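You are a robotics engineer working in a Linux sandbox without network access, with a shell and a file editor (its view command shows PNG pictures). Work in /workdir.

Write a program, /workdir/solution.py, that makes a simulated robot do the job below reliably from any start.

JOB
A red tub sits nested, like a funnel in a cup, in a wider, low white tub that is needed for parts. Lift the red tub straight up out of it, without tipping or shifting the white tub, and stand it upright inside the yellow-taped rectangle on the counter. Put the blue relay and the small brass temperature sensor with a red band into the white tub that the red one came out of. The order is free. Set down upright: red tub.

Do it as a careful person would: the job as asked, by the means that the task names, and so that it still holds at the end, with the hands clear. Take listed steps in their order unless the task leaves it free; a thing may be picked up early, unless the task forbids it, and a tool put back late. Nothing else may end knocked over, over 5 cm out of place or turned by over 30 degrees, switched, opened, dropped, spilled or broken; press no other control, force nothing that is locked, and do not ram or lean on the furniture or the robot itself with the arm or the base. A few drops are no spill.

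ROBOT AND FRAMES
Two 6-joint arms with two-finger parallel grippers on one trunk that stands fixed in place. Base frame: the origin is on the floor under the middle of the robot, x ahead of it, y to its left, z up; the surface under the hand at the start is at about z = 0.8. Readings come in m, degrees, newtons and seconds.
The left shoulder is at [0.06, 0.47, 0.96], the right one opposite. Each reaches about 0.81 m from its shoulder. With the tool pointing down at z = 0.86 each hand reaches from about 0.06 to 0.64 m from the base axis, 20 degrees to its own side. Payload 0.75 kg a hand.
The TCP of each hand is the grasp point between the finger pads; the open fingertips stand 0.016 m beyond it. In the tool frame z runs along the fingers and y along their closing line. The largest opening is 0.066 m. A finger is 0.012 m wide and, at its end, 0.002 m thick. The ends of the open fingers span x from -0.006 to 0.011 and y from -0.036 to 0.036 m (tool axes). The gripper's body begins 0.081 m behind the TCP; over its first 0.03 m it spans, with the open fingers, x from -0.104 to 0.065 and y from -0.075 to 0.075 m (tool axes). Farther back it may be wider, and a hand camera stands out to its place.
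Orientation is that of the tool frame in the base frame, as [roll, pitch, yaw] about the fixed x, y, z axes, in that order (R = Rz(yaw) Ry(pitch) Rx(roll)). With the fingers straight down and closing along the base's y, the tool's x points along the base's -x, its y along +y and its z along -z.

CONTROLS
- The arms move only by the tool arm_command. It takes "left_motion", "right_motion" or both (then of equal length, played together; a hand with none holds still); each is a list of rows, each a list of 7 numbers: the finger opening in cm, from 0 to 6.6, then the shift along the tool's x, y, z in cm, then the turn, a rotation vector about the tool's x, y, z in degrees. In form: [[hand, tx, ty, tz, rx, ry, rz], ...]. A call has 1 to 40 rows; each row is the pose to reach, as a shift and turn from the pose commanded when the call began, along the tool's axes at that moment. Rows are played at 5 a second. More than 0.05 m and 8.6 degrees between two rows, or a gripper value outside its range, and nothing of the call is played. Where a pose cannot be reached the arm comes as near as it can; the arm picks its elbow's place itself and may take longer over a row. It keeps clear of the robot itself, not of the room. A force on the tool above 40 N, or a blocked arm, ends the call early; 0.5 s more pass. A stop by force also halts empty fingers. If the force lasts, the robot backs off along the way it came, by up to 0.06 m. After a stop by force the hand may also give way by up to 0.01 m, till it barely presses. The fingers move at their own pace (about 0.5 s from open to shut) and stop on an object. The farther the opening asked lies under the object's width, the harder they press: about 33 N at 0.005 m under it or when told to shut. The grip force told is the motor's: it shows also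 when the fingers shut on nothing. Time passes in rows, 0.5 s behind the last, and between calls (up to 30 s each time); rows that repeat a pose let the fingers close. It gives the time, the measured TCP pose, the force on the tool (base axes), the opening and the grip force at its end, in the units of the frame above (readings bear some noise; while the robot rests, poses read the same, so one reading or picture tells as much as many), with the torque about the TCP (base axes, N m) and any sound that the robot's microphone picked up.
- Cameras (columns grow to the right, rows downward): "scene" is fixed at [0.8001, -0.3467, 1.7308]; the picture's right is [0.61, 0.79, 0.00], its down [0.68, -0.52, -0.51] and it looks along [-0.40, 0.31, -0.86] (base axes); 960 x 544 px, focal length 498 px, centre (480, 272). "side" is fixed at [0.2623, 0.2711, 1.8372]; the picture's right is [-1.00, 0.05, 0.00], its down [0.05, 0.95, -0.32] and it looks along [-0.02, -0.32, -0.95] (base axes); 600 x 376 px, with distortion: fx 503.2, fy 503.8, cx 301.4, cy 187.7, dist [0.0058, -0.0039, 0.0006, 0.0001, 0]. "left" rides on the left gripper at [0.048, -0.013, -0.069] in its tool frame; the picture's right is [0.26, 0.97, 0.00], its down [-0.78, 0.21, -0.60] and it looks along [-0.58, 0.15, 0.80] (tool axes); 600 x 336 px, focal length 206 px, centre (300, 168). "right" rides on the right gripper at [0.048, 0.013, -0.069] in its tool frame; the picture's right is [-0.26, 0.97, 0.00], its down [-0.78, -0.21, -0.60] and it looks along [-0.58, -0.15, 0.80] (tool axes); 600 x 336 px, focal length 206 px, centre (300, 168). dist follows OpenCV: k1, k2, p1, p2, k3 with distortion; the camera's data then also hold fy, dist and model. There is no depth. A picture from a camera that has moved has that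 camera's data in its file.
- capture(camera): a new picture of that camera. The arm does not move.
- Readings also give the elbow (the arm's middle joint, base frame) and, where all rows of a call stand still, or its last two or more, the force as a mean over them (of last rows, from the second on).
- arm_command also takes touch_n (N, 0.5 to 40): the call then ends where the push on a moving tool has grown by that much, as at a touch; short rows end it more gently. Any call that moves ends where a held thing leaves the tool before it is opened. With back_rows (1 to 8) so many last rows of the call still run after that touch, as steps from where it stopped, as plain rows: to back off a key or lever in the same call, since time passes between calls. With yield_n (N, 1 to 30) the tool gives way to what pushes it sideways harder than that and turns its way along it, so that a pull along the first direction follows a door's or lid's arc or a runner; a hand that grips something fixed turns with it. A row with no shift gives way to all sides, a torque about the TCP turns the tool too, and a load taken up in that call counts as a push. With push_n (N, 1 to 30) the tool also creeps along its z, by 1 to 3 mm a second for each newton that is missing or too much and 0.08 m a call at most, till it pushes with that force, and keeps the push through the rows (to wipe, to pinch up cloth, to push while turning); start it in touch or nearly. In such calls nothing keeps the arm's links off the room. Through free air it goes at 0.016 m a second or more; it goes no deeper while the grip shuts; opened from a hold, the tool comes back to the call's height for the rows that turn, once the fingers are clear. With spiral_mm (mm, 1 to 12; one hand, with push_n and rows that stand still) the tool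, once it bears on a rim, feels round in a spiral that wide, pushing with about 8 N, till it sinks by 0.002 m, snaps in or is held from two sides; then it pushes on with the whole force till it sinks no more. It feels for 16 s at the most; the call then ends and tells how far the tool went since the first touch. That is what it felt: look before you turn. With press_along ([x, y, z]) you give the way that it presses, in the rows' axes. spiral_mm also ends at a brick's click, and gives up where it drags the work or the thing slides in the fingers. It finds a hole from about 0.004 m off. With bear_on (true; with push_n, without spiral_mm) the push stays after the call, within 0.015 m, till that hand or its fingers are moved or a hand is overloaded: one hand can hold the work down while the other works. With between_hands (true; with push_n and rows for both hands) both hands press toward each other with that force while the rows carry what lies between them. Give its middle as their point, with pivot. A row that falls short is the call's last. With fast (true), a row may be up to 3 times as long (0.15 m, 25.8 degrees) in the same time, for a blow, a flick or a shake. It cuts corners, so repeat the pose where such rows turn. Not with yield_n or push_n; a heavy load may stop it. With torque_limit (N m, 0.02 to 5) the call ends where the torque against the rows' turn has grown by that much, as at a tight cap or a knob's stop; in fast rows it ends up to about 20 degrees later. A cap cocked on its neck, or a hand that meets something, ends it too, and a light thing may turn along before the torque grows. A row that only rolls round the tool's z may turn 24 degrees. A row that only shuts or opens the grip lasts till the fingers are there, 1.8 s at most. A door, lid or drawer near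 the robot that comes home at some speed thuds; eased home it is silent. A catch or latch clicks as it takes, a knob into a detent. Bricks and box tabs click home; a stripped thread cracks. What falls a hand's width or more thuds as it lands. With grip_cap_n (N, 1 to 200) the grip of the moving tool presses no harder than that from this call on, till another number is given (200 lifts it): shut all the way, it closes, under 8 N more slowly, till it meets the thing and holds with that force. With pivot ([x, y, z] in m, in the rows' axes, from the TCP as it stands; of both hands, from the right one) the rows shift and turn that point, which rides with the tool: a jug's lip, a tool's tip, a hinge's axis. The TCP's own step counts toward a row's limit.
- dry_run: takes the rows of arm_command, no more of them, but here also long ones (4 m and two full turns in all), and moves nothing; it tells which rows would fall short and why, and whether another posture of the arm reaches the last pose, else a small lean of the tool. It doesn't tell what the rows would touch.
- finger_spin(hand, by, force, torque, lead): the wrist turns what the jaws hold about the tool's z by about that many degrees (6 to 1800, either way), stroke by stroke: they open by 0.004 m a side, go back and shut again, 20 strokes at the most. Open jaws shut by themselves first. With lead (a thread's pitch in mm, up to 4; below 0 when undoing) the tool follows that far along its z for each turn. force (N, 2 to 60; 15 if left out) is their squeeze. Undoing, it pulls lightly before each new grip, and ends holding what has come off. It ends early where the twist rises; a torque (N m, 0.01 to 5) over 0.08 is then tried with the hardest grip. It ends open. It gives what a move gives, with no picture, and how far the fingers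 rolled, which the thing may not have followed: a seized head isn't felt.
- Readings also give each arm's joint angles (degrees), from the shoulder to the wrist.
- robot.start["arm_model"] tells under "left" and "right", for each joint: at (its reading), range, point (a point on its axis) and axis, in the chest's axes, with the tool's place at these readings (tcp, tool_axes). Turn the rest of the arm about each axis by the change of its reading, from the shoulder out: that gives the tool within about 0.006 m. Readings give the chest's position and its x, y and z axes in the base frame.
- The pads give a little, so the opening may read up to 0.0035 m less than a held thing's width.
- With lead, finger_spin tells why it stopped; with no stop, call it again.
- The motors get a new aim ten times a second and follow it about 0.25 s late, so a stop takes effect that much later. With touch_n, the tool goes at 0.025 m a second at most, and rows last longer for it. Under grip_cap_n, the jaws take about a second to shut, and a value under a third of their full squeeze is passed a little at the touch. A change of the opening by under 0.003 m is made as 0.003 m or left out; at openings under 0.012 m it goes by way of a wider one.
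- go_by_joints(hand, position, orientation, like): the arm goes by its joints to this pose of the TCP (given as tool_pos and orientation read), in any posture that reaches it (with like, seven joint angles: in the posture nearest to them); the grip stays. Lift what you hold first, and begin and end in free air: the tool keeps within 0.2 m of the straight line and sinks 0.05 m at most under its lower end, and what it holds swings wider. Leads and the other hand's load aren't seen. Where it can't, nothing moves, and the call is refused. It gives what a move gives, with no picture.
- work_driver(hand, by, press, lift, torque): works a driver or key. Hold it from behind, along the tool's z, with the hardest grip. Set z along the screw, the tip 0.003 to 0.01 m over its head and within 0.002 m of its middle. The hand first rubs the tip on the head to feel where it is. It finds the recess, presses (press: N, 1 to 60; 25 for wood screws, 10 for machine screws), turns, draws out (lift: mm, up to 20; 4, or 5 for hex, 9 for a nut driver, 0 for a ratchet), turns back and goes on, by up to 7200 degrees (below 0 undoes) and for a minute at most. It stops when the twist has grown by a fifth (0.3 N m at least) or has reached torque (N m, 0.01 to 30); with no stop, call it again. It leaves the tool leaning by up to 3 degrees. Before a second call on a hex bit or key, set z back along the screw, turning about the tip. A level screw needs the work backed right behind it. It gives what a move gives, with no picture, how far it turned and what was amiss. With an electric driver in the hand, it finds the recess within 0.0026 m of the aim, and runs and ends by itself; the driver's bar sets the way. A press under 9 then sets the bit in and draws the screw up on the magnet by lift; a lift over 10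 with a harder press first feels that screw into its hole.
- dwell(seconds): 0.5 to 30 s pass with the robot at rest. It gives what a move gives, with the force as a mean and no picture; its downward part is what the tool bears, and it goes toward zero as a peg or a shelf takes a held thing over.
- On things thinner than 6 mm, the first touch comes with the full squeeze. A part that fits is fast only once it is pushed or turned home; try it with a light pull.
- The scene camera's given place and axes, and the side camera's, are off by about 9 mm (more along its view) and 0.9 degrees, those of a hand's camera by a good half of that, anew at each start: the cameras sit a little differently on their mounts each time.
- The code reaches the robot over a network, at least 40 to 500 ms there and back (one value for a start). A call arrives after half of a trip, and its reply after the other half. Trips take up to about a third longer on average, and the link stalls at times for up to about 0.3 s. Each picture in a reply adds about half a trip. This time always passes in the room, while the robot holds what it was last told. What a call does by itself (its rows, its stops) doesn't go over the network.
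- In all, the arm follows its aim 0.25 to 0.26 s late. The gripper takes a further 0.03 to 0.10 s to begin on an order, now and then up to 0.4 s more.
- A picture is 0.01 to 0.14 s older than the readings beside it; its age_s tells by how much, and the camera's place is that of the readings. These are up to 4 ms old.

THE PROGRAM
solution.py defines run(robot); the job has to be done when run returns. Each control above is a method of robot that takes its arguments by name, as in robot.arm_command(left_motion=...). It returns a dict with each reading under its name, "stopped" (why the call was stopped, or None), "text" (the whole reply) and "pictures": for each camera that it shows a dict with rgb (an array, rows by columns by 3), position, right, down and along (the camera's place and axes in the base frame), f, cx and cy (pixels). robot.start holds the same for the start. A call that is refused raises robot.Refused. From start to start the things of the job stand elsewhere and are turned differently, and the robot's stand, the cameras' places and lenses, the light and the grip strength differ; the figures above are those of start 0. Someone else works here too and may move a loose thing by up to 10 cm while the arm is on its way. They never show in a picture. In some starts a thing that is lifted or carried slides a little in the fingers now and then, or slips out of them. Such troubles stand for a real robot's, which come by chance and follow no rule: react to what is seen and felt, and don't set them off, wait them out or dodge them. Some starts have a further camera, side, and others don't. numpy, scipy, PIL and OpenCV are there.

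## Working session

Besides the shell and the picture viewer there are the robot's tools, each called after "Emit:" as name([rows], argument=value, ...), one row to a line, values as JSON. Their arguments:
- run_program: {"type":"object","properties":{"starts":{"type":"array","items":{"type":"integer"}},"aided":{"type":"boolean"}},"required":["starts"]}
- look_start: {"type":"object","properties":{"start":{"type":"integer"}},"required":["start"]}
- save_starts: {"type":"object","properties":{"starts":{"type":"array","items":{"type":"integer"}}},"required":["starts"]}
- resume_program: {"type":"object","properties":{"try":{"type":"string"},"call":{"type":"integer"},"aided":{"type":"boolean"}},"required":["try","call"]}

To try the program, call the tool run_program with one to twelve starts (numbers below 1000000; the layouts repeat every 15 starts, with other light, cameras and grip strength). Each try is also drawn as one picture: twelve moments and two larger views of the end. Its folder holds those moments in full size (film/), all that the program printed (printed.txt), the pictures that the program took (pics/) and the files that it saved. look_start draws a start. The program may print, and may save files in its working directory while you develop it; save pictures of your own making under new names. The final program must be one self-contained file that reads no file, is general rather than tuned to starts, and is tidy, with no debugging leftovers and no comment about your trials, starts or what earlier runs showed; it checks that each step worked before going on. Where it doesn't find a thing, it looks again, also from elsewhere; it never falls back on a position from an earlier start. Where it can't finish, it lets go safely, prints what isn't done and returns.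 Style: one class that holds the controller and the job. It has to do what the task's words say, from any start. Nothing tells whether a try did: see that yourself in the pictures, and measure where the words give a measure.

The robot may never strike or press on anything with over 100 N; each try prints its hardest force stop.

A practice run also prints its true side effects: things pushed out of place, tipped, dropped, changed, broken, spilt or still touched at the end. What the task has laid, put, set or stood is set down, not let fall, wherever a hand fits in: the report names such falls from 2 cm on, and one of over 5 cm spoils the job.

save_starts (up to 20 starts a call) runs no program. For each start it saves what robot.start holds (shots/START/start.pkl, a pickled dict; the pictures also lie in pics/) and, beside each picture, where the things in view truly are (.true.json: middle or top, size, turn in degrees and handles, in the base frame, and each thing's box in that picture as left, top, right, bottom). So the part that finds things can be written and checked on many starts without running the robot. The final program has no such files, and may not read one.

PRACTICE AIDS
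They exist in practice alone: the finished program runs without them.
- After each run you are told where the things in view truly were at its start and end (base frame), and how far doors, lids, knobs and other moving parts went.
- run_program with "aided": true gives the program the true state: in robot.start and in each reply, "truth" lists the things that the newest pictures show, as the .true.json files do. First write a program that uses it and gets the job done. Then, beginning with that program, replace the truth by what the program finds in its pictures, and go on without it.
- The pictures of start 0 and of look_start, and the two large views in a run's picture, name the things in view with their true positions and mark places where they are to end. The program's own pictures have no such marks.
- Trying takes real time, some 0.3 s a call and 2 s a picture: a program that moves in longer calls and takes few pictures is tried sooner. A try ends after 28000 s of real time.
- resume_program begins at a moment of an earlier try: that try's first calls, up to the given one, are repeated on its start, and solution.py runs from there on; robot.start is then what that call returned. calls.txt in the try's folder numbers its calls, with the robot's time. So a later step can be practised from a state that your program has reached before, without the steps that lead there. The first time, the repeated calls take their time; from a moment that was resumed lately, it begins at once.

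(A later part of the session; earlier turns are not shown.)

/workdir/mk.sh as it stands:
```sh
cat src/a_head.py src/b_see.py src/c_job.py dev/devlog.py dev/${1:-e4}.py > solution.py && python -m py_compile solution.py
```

```bash
cd /workdir && sed -n 300,445p src/a_head.py
```

```text
                               given=(np.array(picture["position"], float), axes))
        if name in HANDS:
            view.joints, view.gap, view.load = self.read_joints(name), self.gap(name), self.arms[name].load
            point, tool = self.forward(name, view.joints)
            view.given = ((view.given[0] - point) @ tool, tool.T @ axes)
        view.pose = self.camera_pose(view)
        return view

    def mount(self, view, errors):
        return view.given[0] + errors[:3], self.turn(errors[3:6]) @ view.given[1]

    def camera_pose(self, view, errors=None):
        if view.name not in HANDS:
            return self.mount(view, self.fixed[view.name] if errors is None else errors)
        errors = self.arms[view.name].errors if errors is None else errors
        point, tool = self.true_pose(view.name, view.joints, errors)
        place, axes = self.mount(view, errors[9:15])
        return point + tool @ place, tool @ axes

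    @staticmethod
    def project(view, points, pose=None):
        place, axes = view.pose if pose is None else pose
        local = (points - place) @ axes
        return local[..., :2] / np.maximum(local[..., 2:], 0.004) * view.focal + view.centre

    @staticmethod
    def on_level(view, pixels, height):
        """Where the rays through these pixels come down to a height."""
        place, axes = view.pose
        rays = (pixels - view.centre) / view.focal @ axes.T[:2] + axes[:, 2]
        return place + rays * (height - place[2]) / np.minimum(rays[..., 2:], -0.01)

    @staticmethod
    def sample(image, pixels):
        return map_coordinates(image, [pixels[..., 1], pixels[..., 0]], order=1, mode="nearest")

    @classmethod
    def find_edges(cls, image, pixels, normals, reach, contrast):
        """The steepest fall of the image along each normal, and whether there is a clear one."""
        steps = np.arange(-reach - 1, reach + 1.01, 0.25)
        profile = cls.sample(image, pixels[:, None] + steps[:, None] * normals[:, None])
        fall, steps = profile[:, :-8] - profile[:, 8:], steps[4:-4]
        best, peak = steps[fall.argmax(1)], fall.max(1)
        weight = np.maximum(fall - 0.6 * peak[:, None], 0) * (abs(steps - best[:, None]) < 2.1) + 1e-9
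        shift = (weight * steps).sum(1) / weight.sum(1)
        inside = np.all((pixels > 3) & (pixels < np.array(image.shape[::-1]) - 4), axis=1)
        return pixels + shift[:, None] * normals, inside & (peak > contrast) & (abs(best) < reach)

    def normals(self, view, points, tangents, pose=None):
        along = self.project(view, points + 1e-4 * tangents, pose) - self.project(view, points, pose)
        return along[:, ::-1] * [-1, 1] / (np.linalg.norm(along, axis=1, keepdims=True) + 1e-12)

    def unhidden(self, view):
        """1 where the picture is not covered by the hand's own fingers or by what they hold."""
        covered = np.zeros(view.rgb.shape[:2], np.uint8)
        if view.name in HANDS:
            pose = self.mount(view, self.arms[view.name].errors[9:15])
            finger = np.vstack([*FINGER, FINGER[1] + [0.002, 0, -0.015]]) + [0, view.gap / 2, 0]
            for body in [finger, finger * [1, -1, 1]] + ([view.load.corners] if view.load else []):
                cv2.fillConvexPoly(covered, cv2.convexHull(np.int32(np.round(self.project(view, body, pose)))), 1)
        return 1 - np.float32(cv2.dilate(covered, np.ones((7, 7), np.uint8)))

    @staticmethod
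    def coloured(view, hue, spread, saturation, value):
        """Pixels within spread of a hue (degrees), at least so saturated and so bright."""
        hsv = cv2.cvtColor(view.rgb / 255, cv2.COLOR_RGB2HSV)
        off = abs((hsv[..., 0] - hue + 180) % 360 - 180)
        return np.uint8((off < spread) & (hsv[..., 1] > saturation) & (hsv[..., 2] > value))

    @staticmethod
    def blobs(mask, smallest):
        """The pixels (column, row) of each connected patch of a mask."""
        count, labels, stats, _ = cv2.connectedComponentsWithStats(mask)
        return [np.argwhere(labels == label)[:, ::-1].astype(float)
                for label in range(1, count) if stats[label, cv2.CC_STAT_AREA] >= smallest]

    # --------------------------------------------------------------- calibration

    def tape_pixels(self, view):
        return self.coloured(view, 50, 16, 0.45, 0.35)

    def tape_distance(self, points, tape):
        """Signed distance of points on the counter from the middle line of the tape."""
        local = (points - tape[:3]) @ self.turn(UP * tape[3])
        return np.max(abs(local[..., :2]) - (TAPE_HALF - TAPE_WIDTH / 2), axis=-1)

    def find_tape(self, view):
        """The place of the taped rectangle, or None."""
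        best, best_count = None, 0
        patches = [self.on_level(view, blob, COUNTER) for blob in self.blobs(self.tape_pixels(view), 30)]
        patches = [patch for patch in patches if 0.1 < np.ptp(patch, axis=0).max() < 0.36]
        for index, patch in enumerate(patches):
            for other in patches[index:]:
                points = patch if other is patch else np.vstack([patch, other])
                middle, size, angle = cv2.minAreaRect(np.float32(points[:, :2]))
                tape = np.r_[middle, COUNTER, (angle + 90 * (size[0] < size[1])) * DEG]
                near = abs(self.tape_distance(points, tape)) < 0.015
                fits = np.all(abs(np.sort(size)[::-1] / (2 * TAPE_HALF) - 1) < 0.15) and near.mean() > 0.75
                if fits and near.sum() > best_count:
                    best, best_count = tape, near.sum()
        return best

    def tape_outline(self):
        """Points and tangents along the outer and inner edge of the tape."""
        points, tangents = [], []
        for half, sense in ((TAPE_HALF, 1), (TAPE_HALF - TAPE_WIDTH, -1)):
            corners = self.placed(np.array([[1, 1, 0], [-1, 1, 0], [-1, -1, 0], [1, -1, 0]]) * [*half, 0], self.tape)
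            for first, second in zip(corners, np.roll(corners, -1, axis=0)):
                points.append(first + (second - first) * np.linspace(0.08, 0.92, 20)[:, None])
                tangents.append(np.tile(sense * (second - first) / np.linalg.norm(second - first), (20, 1)))
        return np.vstack(points), np.vstack(tangents)

    def measure_tape(self, view):
        """The tape's edges in a picture as (view, points, pixels, normals), or None if too little shows."""
        pixels = np.argwhere(self.tape_pixels(view))[:, ::-1].astype(float)
        pixels = pixels[abs(self.tape_distance(self.on_level(view, pixels, COUNTER), self.tape)) < 0.07]
        if len(pixels) < 100:
            return None
        pixels = pixels[::1 + len(pixels) // 600]
        trial = SimpleNamespace(**vars(view))

        def shifted(change):
            return view.pose[0] + change[:3], self.turn(change[3:]) @ view.pose[1]

        def off_tape(change):
            trial.pose = shifted(change)
            distance = self.tape_distance(self.on_level(trial, pixels, COUNTER), self.tape)
            return np.r_[np.arctan(distance / scale), change[:3] / 0.01, change[3:] / 0.1]

        change = np.zeros(6)
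        for scale in (0.04, 0.015, 0.008):
            change = least_squares(off_tape, change, x_scale=0.01, max_nfev=25).x
        pose = shifted(change)
        points, tangents = self.tape_outline()
        expected, normals = self.project(view, points, pose), self.normals(view, points, tangents, pose)
        found, clear = self.find_edges(view.rgb @ np.float32([0.5, 0.5, -1]), expected, normals, 3, 25)
        clear &= self.sample(self.unhidden(view), found) > 0.99
        return (view, points[clear], found[clear], normals[clear]) if clear.sum() > 60 else None

    def edge_misfit(self, edges, pose, blur):
        """Softly limited distances in pixels between measured edges and their model."""
        view, points, pixels, normals = edges
        miss = ((self.project(view, points, pose) - pixels) * normals).sum(1) + 100 * blur
        return miss / (1 + 4 * miss**2) ** 0.25

    def calibrate_fixed(self, view):
```

```bash
cd /workdir && cat src/c_job.py
```

```text
    # ------------------------------------------------------------------- finding

    def in_white_tub(self, place):
        tub = self.places.get(WHITE_TUB)
        return tub is not None and np.linalg.norm(place[:2] - tub[:2]) < TUBS[WHITE_TUB].foot

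    def find(self, view, name, middle, radius):
        return (self.find_tub if name in TUBS else self.find_part)(view, name, middle[:3], radius)

    def sight(self, view, name, middle=None, radius=0.15):
        """Note where a view shows a thing, near a point or else near its last place. False if it does not."""
        place = self.find(view, name, self.places[name] if middle is None else middle, radius)
        if place is not None:
            self.note(name, place)
        return place is not None

    def note(self, name, place):
        """Keep a thing's place. The white tub and what is in it go together."""
        if name == WHITE_TUB:
            for part in PARTS.keys() & self.places.keys():
                if self.in_white_tub(self.places[part]):
                    self.places[part] = self.places[part] + (place - self.places[name]) * [1, 1, 0, 0]
        elif name == RED_TUB and self.nested:
            self.places[WHITE_TUB] = np.r_[place[:2], COUNTER, 0]
        place[2] = COUNTER + FLOOR * (name != WHITE_TUB and self.in_white_tub(place))
        self.places[name] = place

    def survey(self):
        """Clear the view and take a picture with each fixed camera."""
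        for hand in HANDS:
            self.park(hand)
        self.overviews = [self.look(camera) for camera in self.fixed]
        return self.overviews

    def sweep(self, hand):
        """Pictures of the counter from a hand that is taken over it."""
        shoulder = self.arms[hand].shoulder
        for radius, bearing in ((0.33, 20), (0.33, 60), (0.52, 65), (0.52, 40), (0.52, 15)):
            bearing *= -np.sign(shoulder[1]) * DEG
            self.travel(hand, shoulder + radius * self.heading(bearing) + 0.06 * UP, self.pointing(bearing))
            yield self.look(hand)

    def wide_views(self):
        yield from self.survey()
        for hand in reversed(HANDS):
            self.use(hand)
            yield from self.sweep(hand)

    def look_down(self, hand, place, turned=0.0):
        """A picture of a place from the open hand, high above it or as near to that as it gets."""
        self.use(hand)
        self.rise(hand, TRAVEL_HEIGHT)
        self.arms[hand].opening = WIDE_OPEN
        bearing = self.bearing(hand, place)
        short = max(0.0, np.linalg.norm(place[:2] - self.arms[hand].shoulder[:2]) - 0.68)
        point = np.r_[place[:2], TRAVEL_HEIGHT] - short * self.heading(bearing) - 0.02 * self.heading(bearing + turned)
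        self.travel(hand, point, self.pointing(bearing + turned))
        return self.look(hand)

    def inspect(self, name, place):
        """Look for a thing closely near a place, if need be from a second side. False if it is not there."""
        hand = "right"
        if name in PARTS and not self.in_white_tub(place):
            grasp = self.plan_grasp(name, place)
            hand = grasp.hand if grasp else HANDS[int(place[1] < 0)]
        for turned in (0, -70 * DEG):
            view = self.look_down(hand, place, turned)
            if self.sight(view, name, place):
                for other in PARTS.keys() & self.places.keys() - {name}:
                    self.sight(view, other)
                return True
        return False

    def locate(self, name):
        """Find a thing: near its last place, or else wherever a wide view hints at it.

        The white tub is only sought nearby, because there may be others like it.
        """
        last = self.places.get(name)
        if last is not None and self.inspect(name, last):
            return
        middle, radius = (last, 0.17) if name == WHITE_TUB else (WORK_MIDDLE, WORK_RADIUS)
        for view in self.wide_views():
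            hint = self.find(view, name, middle, radius)
            if hint is not None and self.inspect(name, hint):
                return
        raise LookupError(f"the {name} is nowhere to be seen")

    # ------------------------------------------------------------------ planning

    @staticmethod
    def hand_outline(opening):
        """Points on the fingers' edges, between their tips and under the gripper and camera, in the tool frame."""
        finger = np.linspace(*FINGER[:, 2:], 28).reshape(-1, 3) + [0, opening / 2, 0]
        between = TIP + np.linspace([0, -opening / 2, 0], [0, opening / 2, 0], 12)
        bodies = [np.linspace(body, np.roll(body, 1, axis=0), count, endpoint=False).reshape(-1, 3)
                  for body, count in ((GRIPPER, 16), (CAMERA, 8))]
        return np.vstack([finger, finger * [1, -1, 1], between, *bodies])

    def overlap(self, points, places, margin):
        """How far each set of points has to go up to clear the counter and these things, widened by a margin."""
        ground = np.full(points.shape[:-1], COUNTER)
        for name, place in places.items():
            local = ((points - place[:3]) @ self.turn(UP * place[3]))[..., :2]
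            if name in TUBS:
                tub, distance = TUBS[name], np.linalg.norm(local, axis=-1)
                radii, levels = np.array([tub.foot, tub.radius]), place[2] + np.array([FLOOR, tub.height + 0.002])
                over = distance < np.interp(points[..., 2], levels, radii + margin)
                ground = np.maximum(ground, np.interp(distance, radii - WALL - margin, levels) * over)
                continue
            for _, corners in self.pieces[name]:
                low, high = corners.min(0), corners.max(0)
                over = np.all((local > low[:2] - margin / 2) & (local < high[:2] + margin / 2), axis=-1)
                ground = np.maximum(ground, (place[2] + high[2]) * over)
        return np.max(ground - points[..., 2], axis=-1)

    def leaning(self, yaw, ahead, aside):
        """Tool axes whose fingertips lean by so many degrees ahead of the camera and to its left."""
        return self.pointing(yaw, (ahead * self.heading(yaw) + aside * self.heading(yaw + np.pi / 2)) * DEG)

    def bias(self, hand, point, axes, earlier):
        """A cost that favours the grasp already begun and shuns those that have failed."""
        cost = 0.5 * (hand != earlier.hand) + min(0.3, 2 * np.linalg.norm(axes - earlier.axes)) if earlier else 0.0
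        return cost + 1.5 * sum(np.linalg.norm(point - failed.point) < 0.02 and np.linalg.norm(axes - failed.axes) < 0.6
                                for failed in self.failed_grasps if failed.hand == hand)

    def plan_grasp(self, name, place, earlier=None):
        """The most upright grasp of a part that is in reach and clear of the rest, or None.

        It goes across the part, or lengthwise where there is no room at its sides.
        """
        part = PARTS[name]
        along = np.concatenate([corners[:, 1] for _, corners in self.pieces[name]])
        others = {other: at for other, at in self.places.items() if other != name}
        grasps = []
        for hand, facing, ahead, aside in product(HANDS, (-90, 90, 0, 180), range(-44, 45, 4), range(-28, 29, 4)):
            lengthwise = facing % 180 == 0
            width, middle = (np.ptp(along), (along.min() + along.max()) / 2) if lengthwise else (part.width, 0.0)
            axes = self.leaning(place[3] + facing * DEG, ahead, aside)
            point = self.placed(np.array([0, middle, part.height / 2]), place) + axes @ (UP * part.grip_depth - TIP)
            if not all(self.reaches(hand, point - axes[:, 2] * back, axes, 2 * DEG) for back in (APPROACH, 0)):
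                continue
            cost = (ahead / 22) ** 2 + (aside / part.roll) ** 2 + 0.04 * abs(self.joints_for(hand, point, axes)[5])
            cost += 0.7 * (hand == "left") + lengthwise * (6 + (aside / 5) ** 2)
            sightline = np.linspace(point + axes @ (CAMERA.mean(0) - UP * APPROACH), place[:3] + UP * 0.01, 20)
            cost += 2 * (self.overlap(sightline, others, 0.008) > 0) + self.bias(hand, point, axes, earlier)
            for room, tightness in ((0.016, 0.0), (0.009, 0.5)):
                outline = point + self.hand_outline(width + room) @ axes.T
                back = axes[:, 2] * max(0.0, place[2] + 0.002 - outline[:, 2].min())
                crowding = sum(price * (self.overlap(outline - back, others, margin) > 0)
                               for margin, price in ((-0.001, 40), (0.002, 20), (0.006, 3), (0.012, 0.7)))
                grasps.append(SimpleNamespace(hand=hand, point=point - back, axes=axes, width=width,
                                              opening=width + room, cost=cost + tightness + crowding))
        return min(grasps, key=lambda grasp: grasp.cost, default=None)

    def plan_pinch(self, name, place, earlier=None):
        """A pinch of a tub's wall with which it can be carried upright into the tape, or None."""
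        hand, tub = "right", TUBS[name]
        room = TAPE_HALF - TAPE_WIDTH - tub.radius - 0.02
        shares = sorted(product(np.linspace(-1, 1, 5), repeat=2), key=np.linalg.norm)
        spots = [self.placed(np.r_[share * room, 0], self.tape) for share in shares]
        spots = [spot for spot in spots if all(np.linalg.norm(spot[:2] - at[:2]) > 0.095
                                               for other, at in self.places.items() if other != name)] or spots

        def pose(foot, turned, ahead):
            axes = self.leaning(self.bearing(hand, foot) - turned * DEG, ahead, 0)
            wall = foot + UP * (tub.height - PINCH_DEPTH) - axes[:, 1] * (tub.radius - 2 * WALL)
            return wall - axes @ TIP, axes

        def fits(foot, *posture):
            point, axes = pose(foot, *posture)
            return all(self.reaches(hand, point + UP * lift, axes) for lift in (TUB_LIFT + MOST_SAG, 0))

        grasps = []
        for posture in product(range(0, 91, 15), range(0, 41, 4)):
            spot = next((spot for spot in spots if fits(spot, *posture)), None) if fits(place[:3], *posture) else None
            if spot is not None:
                point, axes = pose(place[:3], *posture)
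                cost = (posture[0] / 150) ** 2 + (posture[1] / 12) ** 2 + np.linalg.norm(spot - self.tape[:3]) / 0.06
                cost += self.bias(hand, point, axes, earlier)
                grasps.append(SimpleNamespace(hand=hand, point=point, axes=axes, width=2 * WALL, opening=0.024,
                                              cost=cost, goal=pose(spot, *posture)))
        return min(grasps, key=lambda grasp: grasp.cost, default=None)

    def plan_release(self, hand):
        """The pose that brings the held part nearest to the white tub's floor without touching anything.

        The first part keeps to one half of the floor, to leave room for the second.
        """
        load, tub = self.arms[hand].load, self.places[WHITE_TUB]
        bearing = self.bearing(hand, tub)
        parts = {name: at for name, at in self.places.items() if name in PARTS and self.in_white_tub(at)}
        held = np.vstack([load.corners, (load.corners[1:] + load.corners[:-1]) / 2])
        outline = np.vstack([self.hand_outline(load.gap + RELEASE_ROOM), held])
        shifts = np.mgrid[-4:5, -4:5, 0:1].reshape(3, -1).T * 0.0015
        best, best_cost = None, np.inf
        for turned, ahead, aside in product(range(-90, 91, 30), range(-16, 41, 4), range(-20, 21, 4)):
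            axes = self.leaning(bearing + turned * DEG, ahead, aside)
            middle = tub[:3] + UP * TUBS[WHITE_TUB].height + axes[:, 2] * 0.035
            lean = np.hypot(ahead, aside) / 20
            cost = 0.001 * (lean**2 + lean**4) + 1e-5 * abs(turned)
            if cost > best_cost or not self.reaches(hand, np.r_[middle[:2], CARRY_HEIGHT], axes, 4 * DEG):
                continue
            points = middle + outline @ axes.T
            points = points[points[:, 2] < COUNTER + 0.085] + shifts[:, None]
            poses = middle + shifts + UP * self.overlap(points, {WHITE_TUB: tub, **parts}, 0.005)[:, None]
            points = poses[:, None] + held @ axes.T
            if parts:
                crowding = 0.5 * self.overlap(points, parts, 0.012)
            else:
                crowding = np.max((points - tub[:3]) @ self.heading(bearing + np.pi / 2), axis=1) + 0.003
            costs = cost + points[..., 2].mean(1) - COUNTER - FLOOR + np.maximum(crowding, 0)
            if costs.min() < best_cost:
                best, best_cost = (poses[costs.argmin()], axes), costs.min()
        self.require(best is not None, f"the {WHITE_TUB} is out of reach")
        return best

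    def bareness(self, spot):
        """How plain the counter looks round a spot to the fixed camera that sees it best, from 0 to 1."""
        spreads = []
        for view in self.overviews:
            seen, shown, _ = self.from_above(view, np.log(view.rgb + 30), spot, 12, 0.003)
            spreads.append(abs(cv2.blur(seen, (3, 3)) - cv2.blur(seen, (9, 9))).max() if shown.all() else 1)
        return 1 - min(spreads + [1])

    def plan_handover(self, hand):
        """A pose that lays the held part level on bare counter, where the right hand reaches it upright."""
        load, tub = self.arms[hand].load, self.places[WHITE_TUB]
        origin, origin_axes = load.origin
        best, best_cost = None, np.inf
        for spot in tub[:3] + np.vstack([self.ring(radius, 0, 60) for radius in (0.115, 0.135, 0.155, 0.19)]):
            upright = self.pointing(self.bearing("right", spot))
            if (not self.reaches("right", spot + UP * 0.1, upright, 3 * DEG)
                    or any(np.linalg.norm(spot[:2] - at[:2]) < (0.11 if name in TUBS else 0.065)
                           for name, at in self.places.items())):
                continue
            for turned in sorted(range(-90, 91, 15), key=abs):
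                axes = self.turn(UP * turned * DEG) @ origin_axes
                point = spot - axes @ load.foot
                outline = point + UP * 0.004 + self.hand_outline(load.gap + 0.016) @ axes.T
                if (all(self.reaches(hand, point + UP * lift, axes, DEG) for lift in (0, APPROACH))
                        and self.overlap(outline, self.places, 0.015) <= 0):
                    cost = np.linalg.norm((spot - 0.4 * origin - 0.6 * tub[:3])[:2]) - 0.2 * self.bareness(spot)
                    if cost < best_cost:
                        best, best_cost = (point, axes), cost
                    break
        self.require(best is not None, f"there is no free place to hand the {load.name} over")
        return best

    # ------------------------------------------------------------------ handling

    def require_of(self, grasp, condition, complaint):
        if not condition:
            self.failed_grasps.append(grasp)
        self.require(condition, complaint)

    def close_in(self, name):
        """Bring the open fingers just over a thing, following it for as long as it is seen to have moved."""
        plan, grasp = self.plan_grasp if name in PARTS else self.plan_pinch, None
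        for _ in range(6):
            earlier, grasp = grasp, plan(name, self.places[name], grasp)
            self.require(grasp, f"the {name} is out of reach")
            hand, over = grasp.hand, grasp.point - grasp.axes[:, 2] * APPROACH
            if (earlier and earlier.hand == hand and np.linalg.norm(grasp.point - earlier.point) < 0.008
                    and np.linalg.norm(grasp.axes - earlier.axes) < 0.35):
                self.arms[hand].opening = grasp.opening
                self.settle(hand, over + grasp.axes[:, 2] * 0.008, grasp.axes)
                return grasp
            self.use(hand)
            self.arms[hand].opening = WIDE_OPEN if name in TUBS else grasp.opening
            self.travel(hand, over, grasp.axes)
            self.require_of(grasp, self.sight(self.look(hand), name), f"the {name} is out of sight")
        raise RuntimeError(f"the {name} does not stay in one place")

    def take(self, name):
        """Grip a thing, and note how it lies in the hand."""
        grasp = self.close_in(name)
        hand, astride = grasp.hand, grasp.point + UP * PINCH_DEPTH / 2 * (name in TUBS)
        self.settle(hand, astride, grasp.axes, 0.025)
        self.require_of(grasp, np.linalg.norm(self.true_pose(hand)[0] - astride) < 0.004,
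                        f"the fingers did not get round the {name}")
        if name in TUBS:
            # Only when nearly shut does the outer finger fit between the two tubs.
            self.set_fingers(hand, grasp.width + 0.005)
            self.go(hand, grasp.point, grasp.axes, 0.015)
        self.set_fingers(hand, 0.0)
        self.require_of(grasp, 0.7 * grasp.width - 0.002 < self.gap(hand) < grasp.width + 0.004,
                        f"the {hand} hand has no proper grip on the {name}")
        self.grips += 1
        (point, axes), place = self.true_pose(hand), self.places.pop(name)
        corners = self.placed(np.vstack([np.zeros(3)] + [corners for _, corners in self.pieces.get(name, [])]), place)
        self.arms[hand].load = SimpleNamespace(name=name, gap=self.gap(hand), origin=(point, axes),
                                               foot=(place[:3] - point) @ axes, corners=(corners - point) @ axes)
        return grasp

    def set_down(self, hand, point, axes):
        """Lower the load in small steps to a pose, or until it rests on something, let go and draw back."""
        arm = self.arms[hand]
        self.go(hand, point + UP * 0.02, axes, 0.04)
        self.settle(hand, point + UP * 0.016, axes)
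        for above in (0.012, 0.008, 0.004, 0.0):
            before = self.true_pose(hand)[0][2]
            self.move(hand, point + UP * above, axes, 0.02, learn=False)
            height = self.true_pose(hand)[0][2]
            if height > point[2] + above + 0.005 and height > before - 0.001:
                break
        self.let_go(hand)

    def let_go(self, hand):
        """Open and draw back. Over the white tub the fingers narrow on the way, lest it jam on them and come along."""
        arm = self.arms[hand]
        load, arm.load = arm.load, None
        point, axes = self.true_pose(hand)
        place = self.places[load.name] = np.r_[(point + axes @ load.foot)[:2], COUNTER, 0]
        if load.name in PARTS and self.in_white_tub(place):
            for lift in (0.018, 0.036):
                self.set_fingers(hand, load.gap + RELEASE_ROOM)
                self.settle(hand, point + UP * lift, axes, 0.02)
                self.set_fingers(hand, load.gap - 0.008)
                if self.gap(hand) < load.gap - 0.006:
                    break
        else:
            self.set_fingers(hand, min(load.gap + (0.008 if self.in_white_tub(place) else 0.016), WIDE_OPEN))
        self.go(hand, point + UP * 0.045, axes, 0.02)

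    def move_red_tub(self):
        """Lift the red tub straight up, watching that it does not slide so far as to tilt and jam, and carry it over."""
        grasp = self.take(RED_TUB)
        self.nested = False
        hand, (goal, goal_axes) = grasp.hand, grasp.goal
        lift = sag = 0.0
        while lift < TUB_LIFT + sag - 0.004:
            lift = min(lift + 0.025, TUB_LIFT + sag)
            self.go(hand, grasp.point + UP * lift, grasp.axes, 0.03)
            sag = self.measure_sag(hand)
            if sag > MOST_SAG and lift - sag < TUBS[WHITE_TUB].height:
                self.set_down(hand, grasp.point + UP * sag / 2, grasp.axes)
                raise RuntimeError(f"the {RED_TUB} slid in the fingers")
        self.go(hand, goal + UP * (lift + FLOOR), goal_axes, 0.08)
        self.set_down(hand, goal + UP * (0.6 * self.measure_sag(hand) - 0.006), goal_axes)

    def stow(self, name):
        """Put a part into the white tub, or lay it out for that if this hand or this grasp does not get in there."""
        grasp = self.take(name)
        hand = grasp.hand
        self.go(hand, grasp.point - grasp.axes[:, 2] * APPROACH, grasp.axes, 0.03)
        if hand == "left" or grasp.width > PARTS[name].width:
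            point, axes = self.plan_handover(hand)
            self.travel(hand, point + UP * APPROACH, axes, CARRY_HEIGHT)
            self.set_down(hand, point, axes)
            return
        for _ in range(4):
            tub = self.places[WHITE_TUB]
            point, axes = self.plan_release(hand)
            self.travel(hand, np.r_[point[:2], CARRY_HEIGHT], axes, CARRY_HEIGHT)
            self.require(self.sight(self.look(hand), WHITE_TUB), f"the {WHITE_TUB} is no longer where it was")
            moved = self.places[WHITE_TUB][:3] - tub[:3]
            if np.linalg.norm(moved) < 0.008:
                self.settle(hand, np.r_[point[:2], CARRY_HEIGHT - 0.01] + moved, axes)
                self.set_down(hand, point + moved, axes)
                return
        raise RuntimeError(f"the {WHITE_TUB} does not stay in one place")

    def back_off(self):
        """After a step that failed: put back what is still held, and take the hands up."""
        for hand, arm in self.arms.items():
            if arm.load:
                point, axes = arm.load.origin
                self.travel(hand, point + UP * APPROACH, axes, point[2] + TUB_LIFT)
                self.set_down(hand, point, axes)
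            elif arm.opening == 0:
                self.set_fingers(hand, min(self.gap(hand) + 0.01, WIDE_OPEN))
            self.rise(hand, TRAVEL_HEIGHT, 0.04)

    # ----------------------------------------------------------------------- job

    def prepare(self):
        """Find the tape, line the cameras up with it, and take stock."""
        views = [self.look(camera) for camera in self.fixed] + self.survey()
        for view in chain(reversed(views), self.sweep("right")):
            self.tape = self.find_tape(view)
            if self.tape is not None:
                break
        self.require(self.tape is not None, "the taped rectangle is nowhere to be seen")
        for view in views:
            self.calibrate_fixed(view)
        for view in reversed(views):
            view.pose = self.camera_pose(view)
            for name in GOALS.keys() - self.places.keys():
                self.sight(view, name, WORK_MIDDLE, WORK_RADIUS)

    def is_home(self, name):
        place = self.places[name]
        if name in PARTS:
            return self.in_white_tub(place)
        return self.tape_distance(place[:3], self.tape) < -TUBS[name].radius - TAPE_WIDTH / 2

    def bring_home(self, name):
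        """Work on a thing until it is seen where it belongs. False if that does not come about."""
        if name in PARTS and (self.nested or RED_TUB in self.places and self.in_white_tub(self.places[RED_TUB])):
            return False
        for attempts_left in range(ATTEMPTS, -1, -1):
            try:
                self.back_off()
                if name in PARTS:
                    self.locate(WHITE_TUB)
                self.locate(name)
                if self.is_home(name) or not attempts_left:
                    return self.is_home(name)
                if name in PARTS:
                    self.stow(name)
                else:
                    self.move_red_tub()
            except (RuntimeError, self.robot.Refused) as trouble:
                print(f"Setback: {trouble}.")
            except LookupError as trouble:
                print(f"Giving up for now: {trouble}.")
                break
        return False

    def withdraw(self):
        """Leave both hands empty and clear of the work."""
        for _ in range(3):
            try:
                self.back_off()
                for hand in HANDS:
                    self.park(hand)
                return
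            except (RuntimeError, self.robot.Refused) as trouble:
                print(f"Setback: {trouble}.")

    def run(self):
        """Go through the goals until a whole round finds nothing more to handle."""
        undone = list(GOALS)
        try:
            self.prepare()
            for _ in range(ROUNDS):
                grips = self.grips
                undone = [name for name in GOALS if not self.bring_home(name)]
                if self.grips == grips:
                    break
        except (RuntimeError, self.robot.Refused) as trouble:
            print(f"Cannot go on: {trouble}.")
        self.withdraw()
        for name in undone:
            print(f"Not done: the {name} is not seen {GOALS[name]}.")
        if not undone:
            print("Done.")
```

```bash
cd /workdir && cat dev/devlog.py dev/e4.py dev/e9.py dev/an.py
```

```text
import pickle, traceback, time as _time
np.set_printoptions(precision=4,suppress=True,linewidth=200)
TN={RELAY:'relay',SENSOR:'temperature sensor',RED_TUB:'tub of nuts',WHITE_TUB:'plastic tub'}
class Dev(TubJob):
    def __init__(s,robot):
        s.log=[]; s.f=open('dev.txt','w'); s.tr=robot.start.get('truth') or []; s.n=0; s.views=[]
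        super().__init__(robot)
    def say(s,*a): print(f'[{s.n} {s.reading["time"]:.0f}s]',*a,file=s.f,flush=True)
    def call(s,control,**kw):
        try: r=super().call(control,**kw)
        except Exception as e: s.say('REFUSED',control,e); raise
        s.n+=1
        if r.get('truth'): s.tr=r['truth']
        if r.get('stopped'): s.say('STOPPED',r['stopped'])
        if 'sound' in r.get('text',''): s.say('TEXT',r['text'].split('chest axes')[-1][50:])
        s.log.append((control,kw,{k:v for k,v in r.items() if k!='pictures'}))
        return r
    def look(s,name):
        v=super().look(name); d=dict(vars(v)); d['rgb']=np.uint8(v.rgb.clip(0,255)); d['truth']=s.tr; d['n']=s.n
        d['errors']=s.arms[name].errors.copy() if name in HANDS else s.fixed[name].copy(); d['tape']=s.tape; d['places']=dict(s.places); s.views.append(d); return v
    def move(s,hand,point,axes,*a,**k):
        p0=s.true_pose(hand)[0]
        r=super().move(hand,point,axes,*a,**k); p,R=s.true_pose(hand)
        s.say('  move',hand,point,'len',round(1000*np.linalg.norm(point-p0)),'miss',np.round((p-point)*1000,1),np.round(Rotation.from_matrix(R@axes.T).as_rotvec(degrees=True),1),'gap',s.gap(hand),'F',s.reading[hand+'_contact_force'],r); return r
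    def thing(s,name,near=None):
        t=[x for x in s.tr if x['name']==name]
        if near is not None and t: t.sort(key=lambda x:np.linalg.norm(np.array(x.get('centre',[0,0])[:2])-near[:2]))
        return t[0] if t else None
    def brief(s,name,near):
        t=s.thing(TN[name],near); return {k:t[k] for k in('centre','yaw','tilt','foot_top_z') if k in t} if t else ''
    def match(s,*a):
        r=super().match(*a); s.best=sorted(s.best+[round(float(r[0]),2)])[::-1][:2]; return r
    def measure_sag(s,hand):
        r=super().measure_sag(hand); p=s.true_pose(hand)[0]; s.say('SAG',round(r,3),p,s.brief(RED_TUB,p)); return r
    def find(s,view,name,*a):
        s.best=[]; r=super().find(view,name,*a); s.say('SIGHT',view.name,name,r is not None,np.round(s.best,2),r,s.brief(name,r)); return r
    def calibrate(s,hand):
        super().calibrate(hand); a=s.arms[hand]; s.say('CAL',hand,np.round(a.errors*1000,1),[len(e[1]) for e in a.finger_edges+a.tape_edges])
    def lean(s,R): return np.round(np.degrees([np.arctan2(-R[1,0],-R[0,0]),np.arcsin(-R[2,0]),np.arcsin(R[2,1])]))
    def close_in(s,name):
        g=super().close_in(name); s.say('GRASP',name,g.hand,g.point,s.lean(g.axes),g.opening,round(g.cost,2)); return g
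    def set_fingers(s,hand,o):
        super().set_fingers(hand,o); s.say('FINGERS',hand,round(o,4),s.gap(hand))
        if s.tr and 0<o<0.05: s.look(hand); p=s.true_pose(hand)[0]; s.say('OPENED',[s.brief(n,p) for n in(SENSOR,RELAY,WHITE_TUB)])
    def set_down(s,hand,point,axes):
        s.say('SETDOWN',hand,point,s.lean(axes)); return super().set_down(hand,point,axes)
    def let_go(s,hand):
        if s.tr:
            s.look(hand); p=s.true_pose(hand)[0]; s.say('LETGO',s.brief(s.arms[hand].load.name,p),s.brief(WHITE_TUB,p))
        return super().let_go(hand)
    def require(s,c,m):
        if not c: s.say('FAIL',m)
        return TubJob.require(c,m)
    def save(s): pickle.dump(dict(log=s.log,views=s.views,start={k:v for k,v in s.robot.start.items() if k!='pictures'},arms={h:s.arms[h].errors for h in HANDS},fixed=s.fixed,tape=s.tape),open('log.pkl','wb'))
def run(robot):
    j=Dev(robot)
    try: j.run()
    except Exception: print(traceback.format_exc())
    finally: j.save()
def run(robot):
    j=Dev(robot); j.fixed.pop('side',None)
    try: j.run()
    except Exception: print(traceback.format_exc())
    finally: j.save()
# summary of aided runs: per grip the slide in the hand, the fall at release; the white tub's worst shift
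import pickle,sys,glob,os,numpy as np
from scipy.spatial.transform import Rotation
S={'tub of nuts':'red','plastic tub':'wht','temperature sensor':'sen','relay':'rel'}
for d in sorted(glob.glob(f'/workdir/runs/{sys.argv[1]}*'),key=lambda d:int(d.split('start')[-1])):
    L=pickle.load(open(d+'/log.pkl','rb')); T={}; black=None
    for t in L['start']['truth']:
        if t['name']=='plastic tub': black=np.array(t['centre'][:2])+[.195,.007]
    held={}; out=[]; w0=None; wmax=0; wt=0; wy=0; op={'left':6.6,'right':6.6}; prev={}; others={}; omax=(0,'')
    for i,(c,kw,r) in enumerate([(None,{},L['start'])]+L['log']):
        prev=dict(T)
        for t in r.get('truth') or []:
            if t['name'] in S and not(t['name']=='relay' and np.linalg.norm(t['centre'][:2]-black)<.006):
                T[S[t['name']]]=np.r_[np.array(t['centre'])*1000,t['yaw'],t['tilt']]
        if 'wht' in T:
            if w0 is None: w0=T['wht']
            wmax=max(wmax,np.linalg.norm((T['wht']-w0)[:3])); wt=max(wt,T['wht'][4]); wy=max(wy,abs(T['wht'][3]-w0[3]))
        for n in T:
            if n in prev and n not in [x['n'] for x in held.values()] and np.linalg.norm((T[n]-prev[n])[:2])>25: out.append(f'JUMP:{n}@{i}:{np.linalg.norm((T[n]-prev[n])[:2]):.0f}')
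        for h in op:
            if h+'_motion' not in kw: continue
            o=kw[h+'_motion'][-1][0]; p=np.array(r[h+'_tool_pos'])*1000; R=Rotation.from_euler('xyz',r[h+'_orientation'],degrees=True).as_matrix()
            if o==0 and op[h]>0:
                n=min((n for n in T if n!='wht'),key=lambda n:np.linalg.norm(T[n][:3]-p)); held[h]=dict(n=n,i=i,dz=T[n][2]-p[2],s=0,t0=T[n][4],t=0)
            elif h in held:
                x=held[h]; n=x['n']
                if o>0: out.append(f"{n}/{h[0]}@{x['i']} slide {x['s']:.0f} tilt {x['t']:.0f} fall {prev[n][2]-T[n][2]:.0f} z{T[n][2]:.0f}"); del held[h]
                elif r[h+'_finger_gap']<0.001: out.append(f"{n}/{h[0]}@{x['i']} SLIP@{i} from {prev[n][:3].astype(int)} to {T[n].astype(int)}"); del held[h]
                else: x['s']=max(x['s'],x['dz']-(T[n][2]-p[2])); x['t']=max(x['t'],abs(T[n][4]-x['t0']))
            op[h]=o
    print(os.path.basename(d),f'white {wmax:.0f}mm tilt {wt:.0f} yaw {wy:.0f} |',' | '.join(out[:12]))
```

```bash
cd /workdir && sed -i '/self.best = score.max()/d' src/b_see.py && sh mk.sh e4 && echo built
```

```text
built
```

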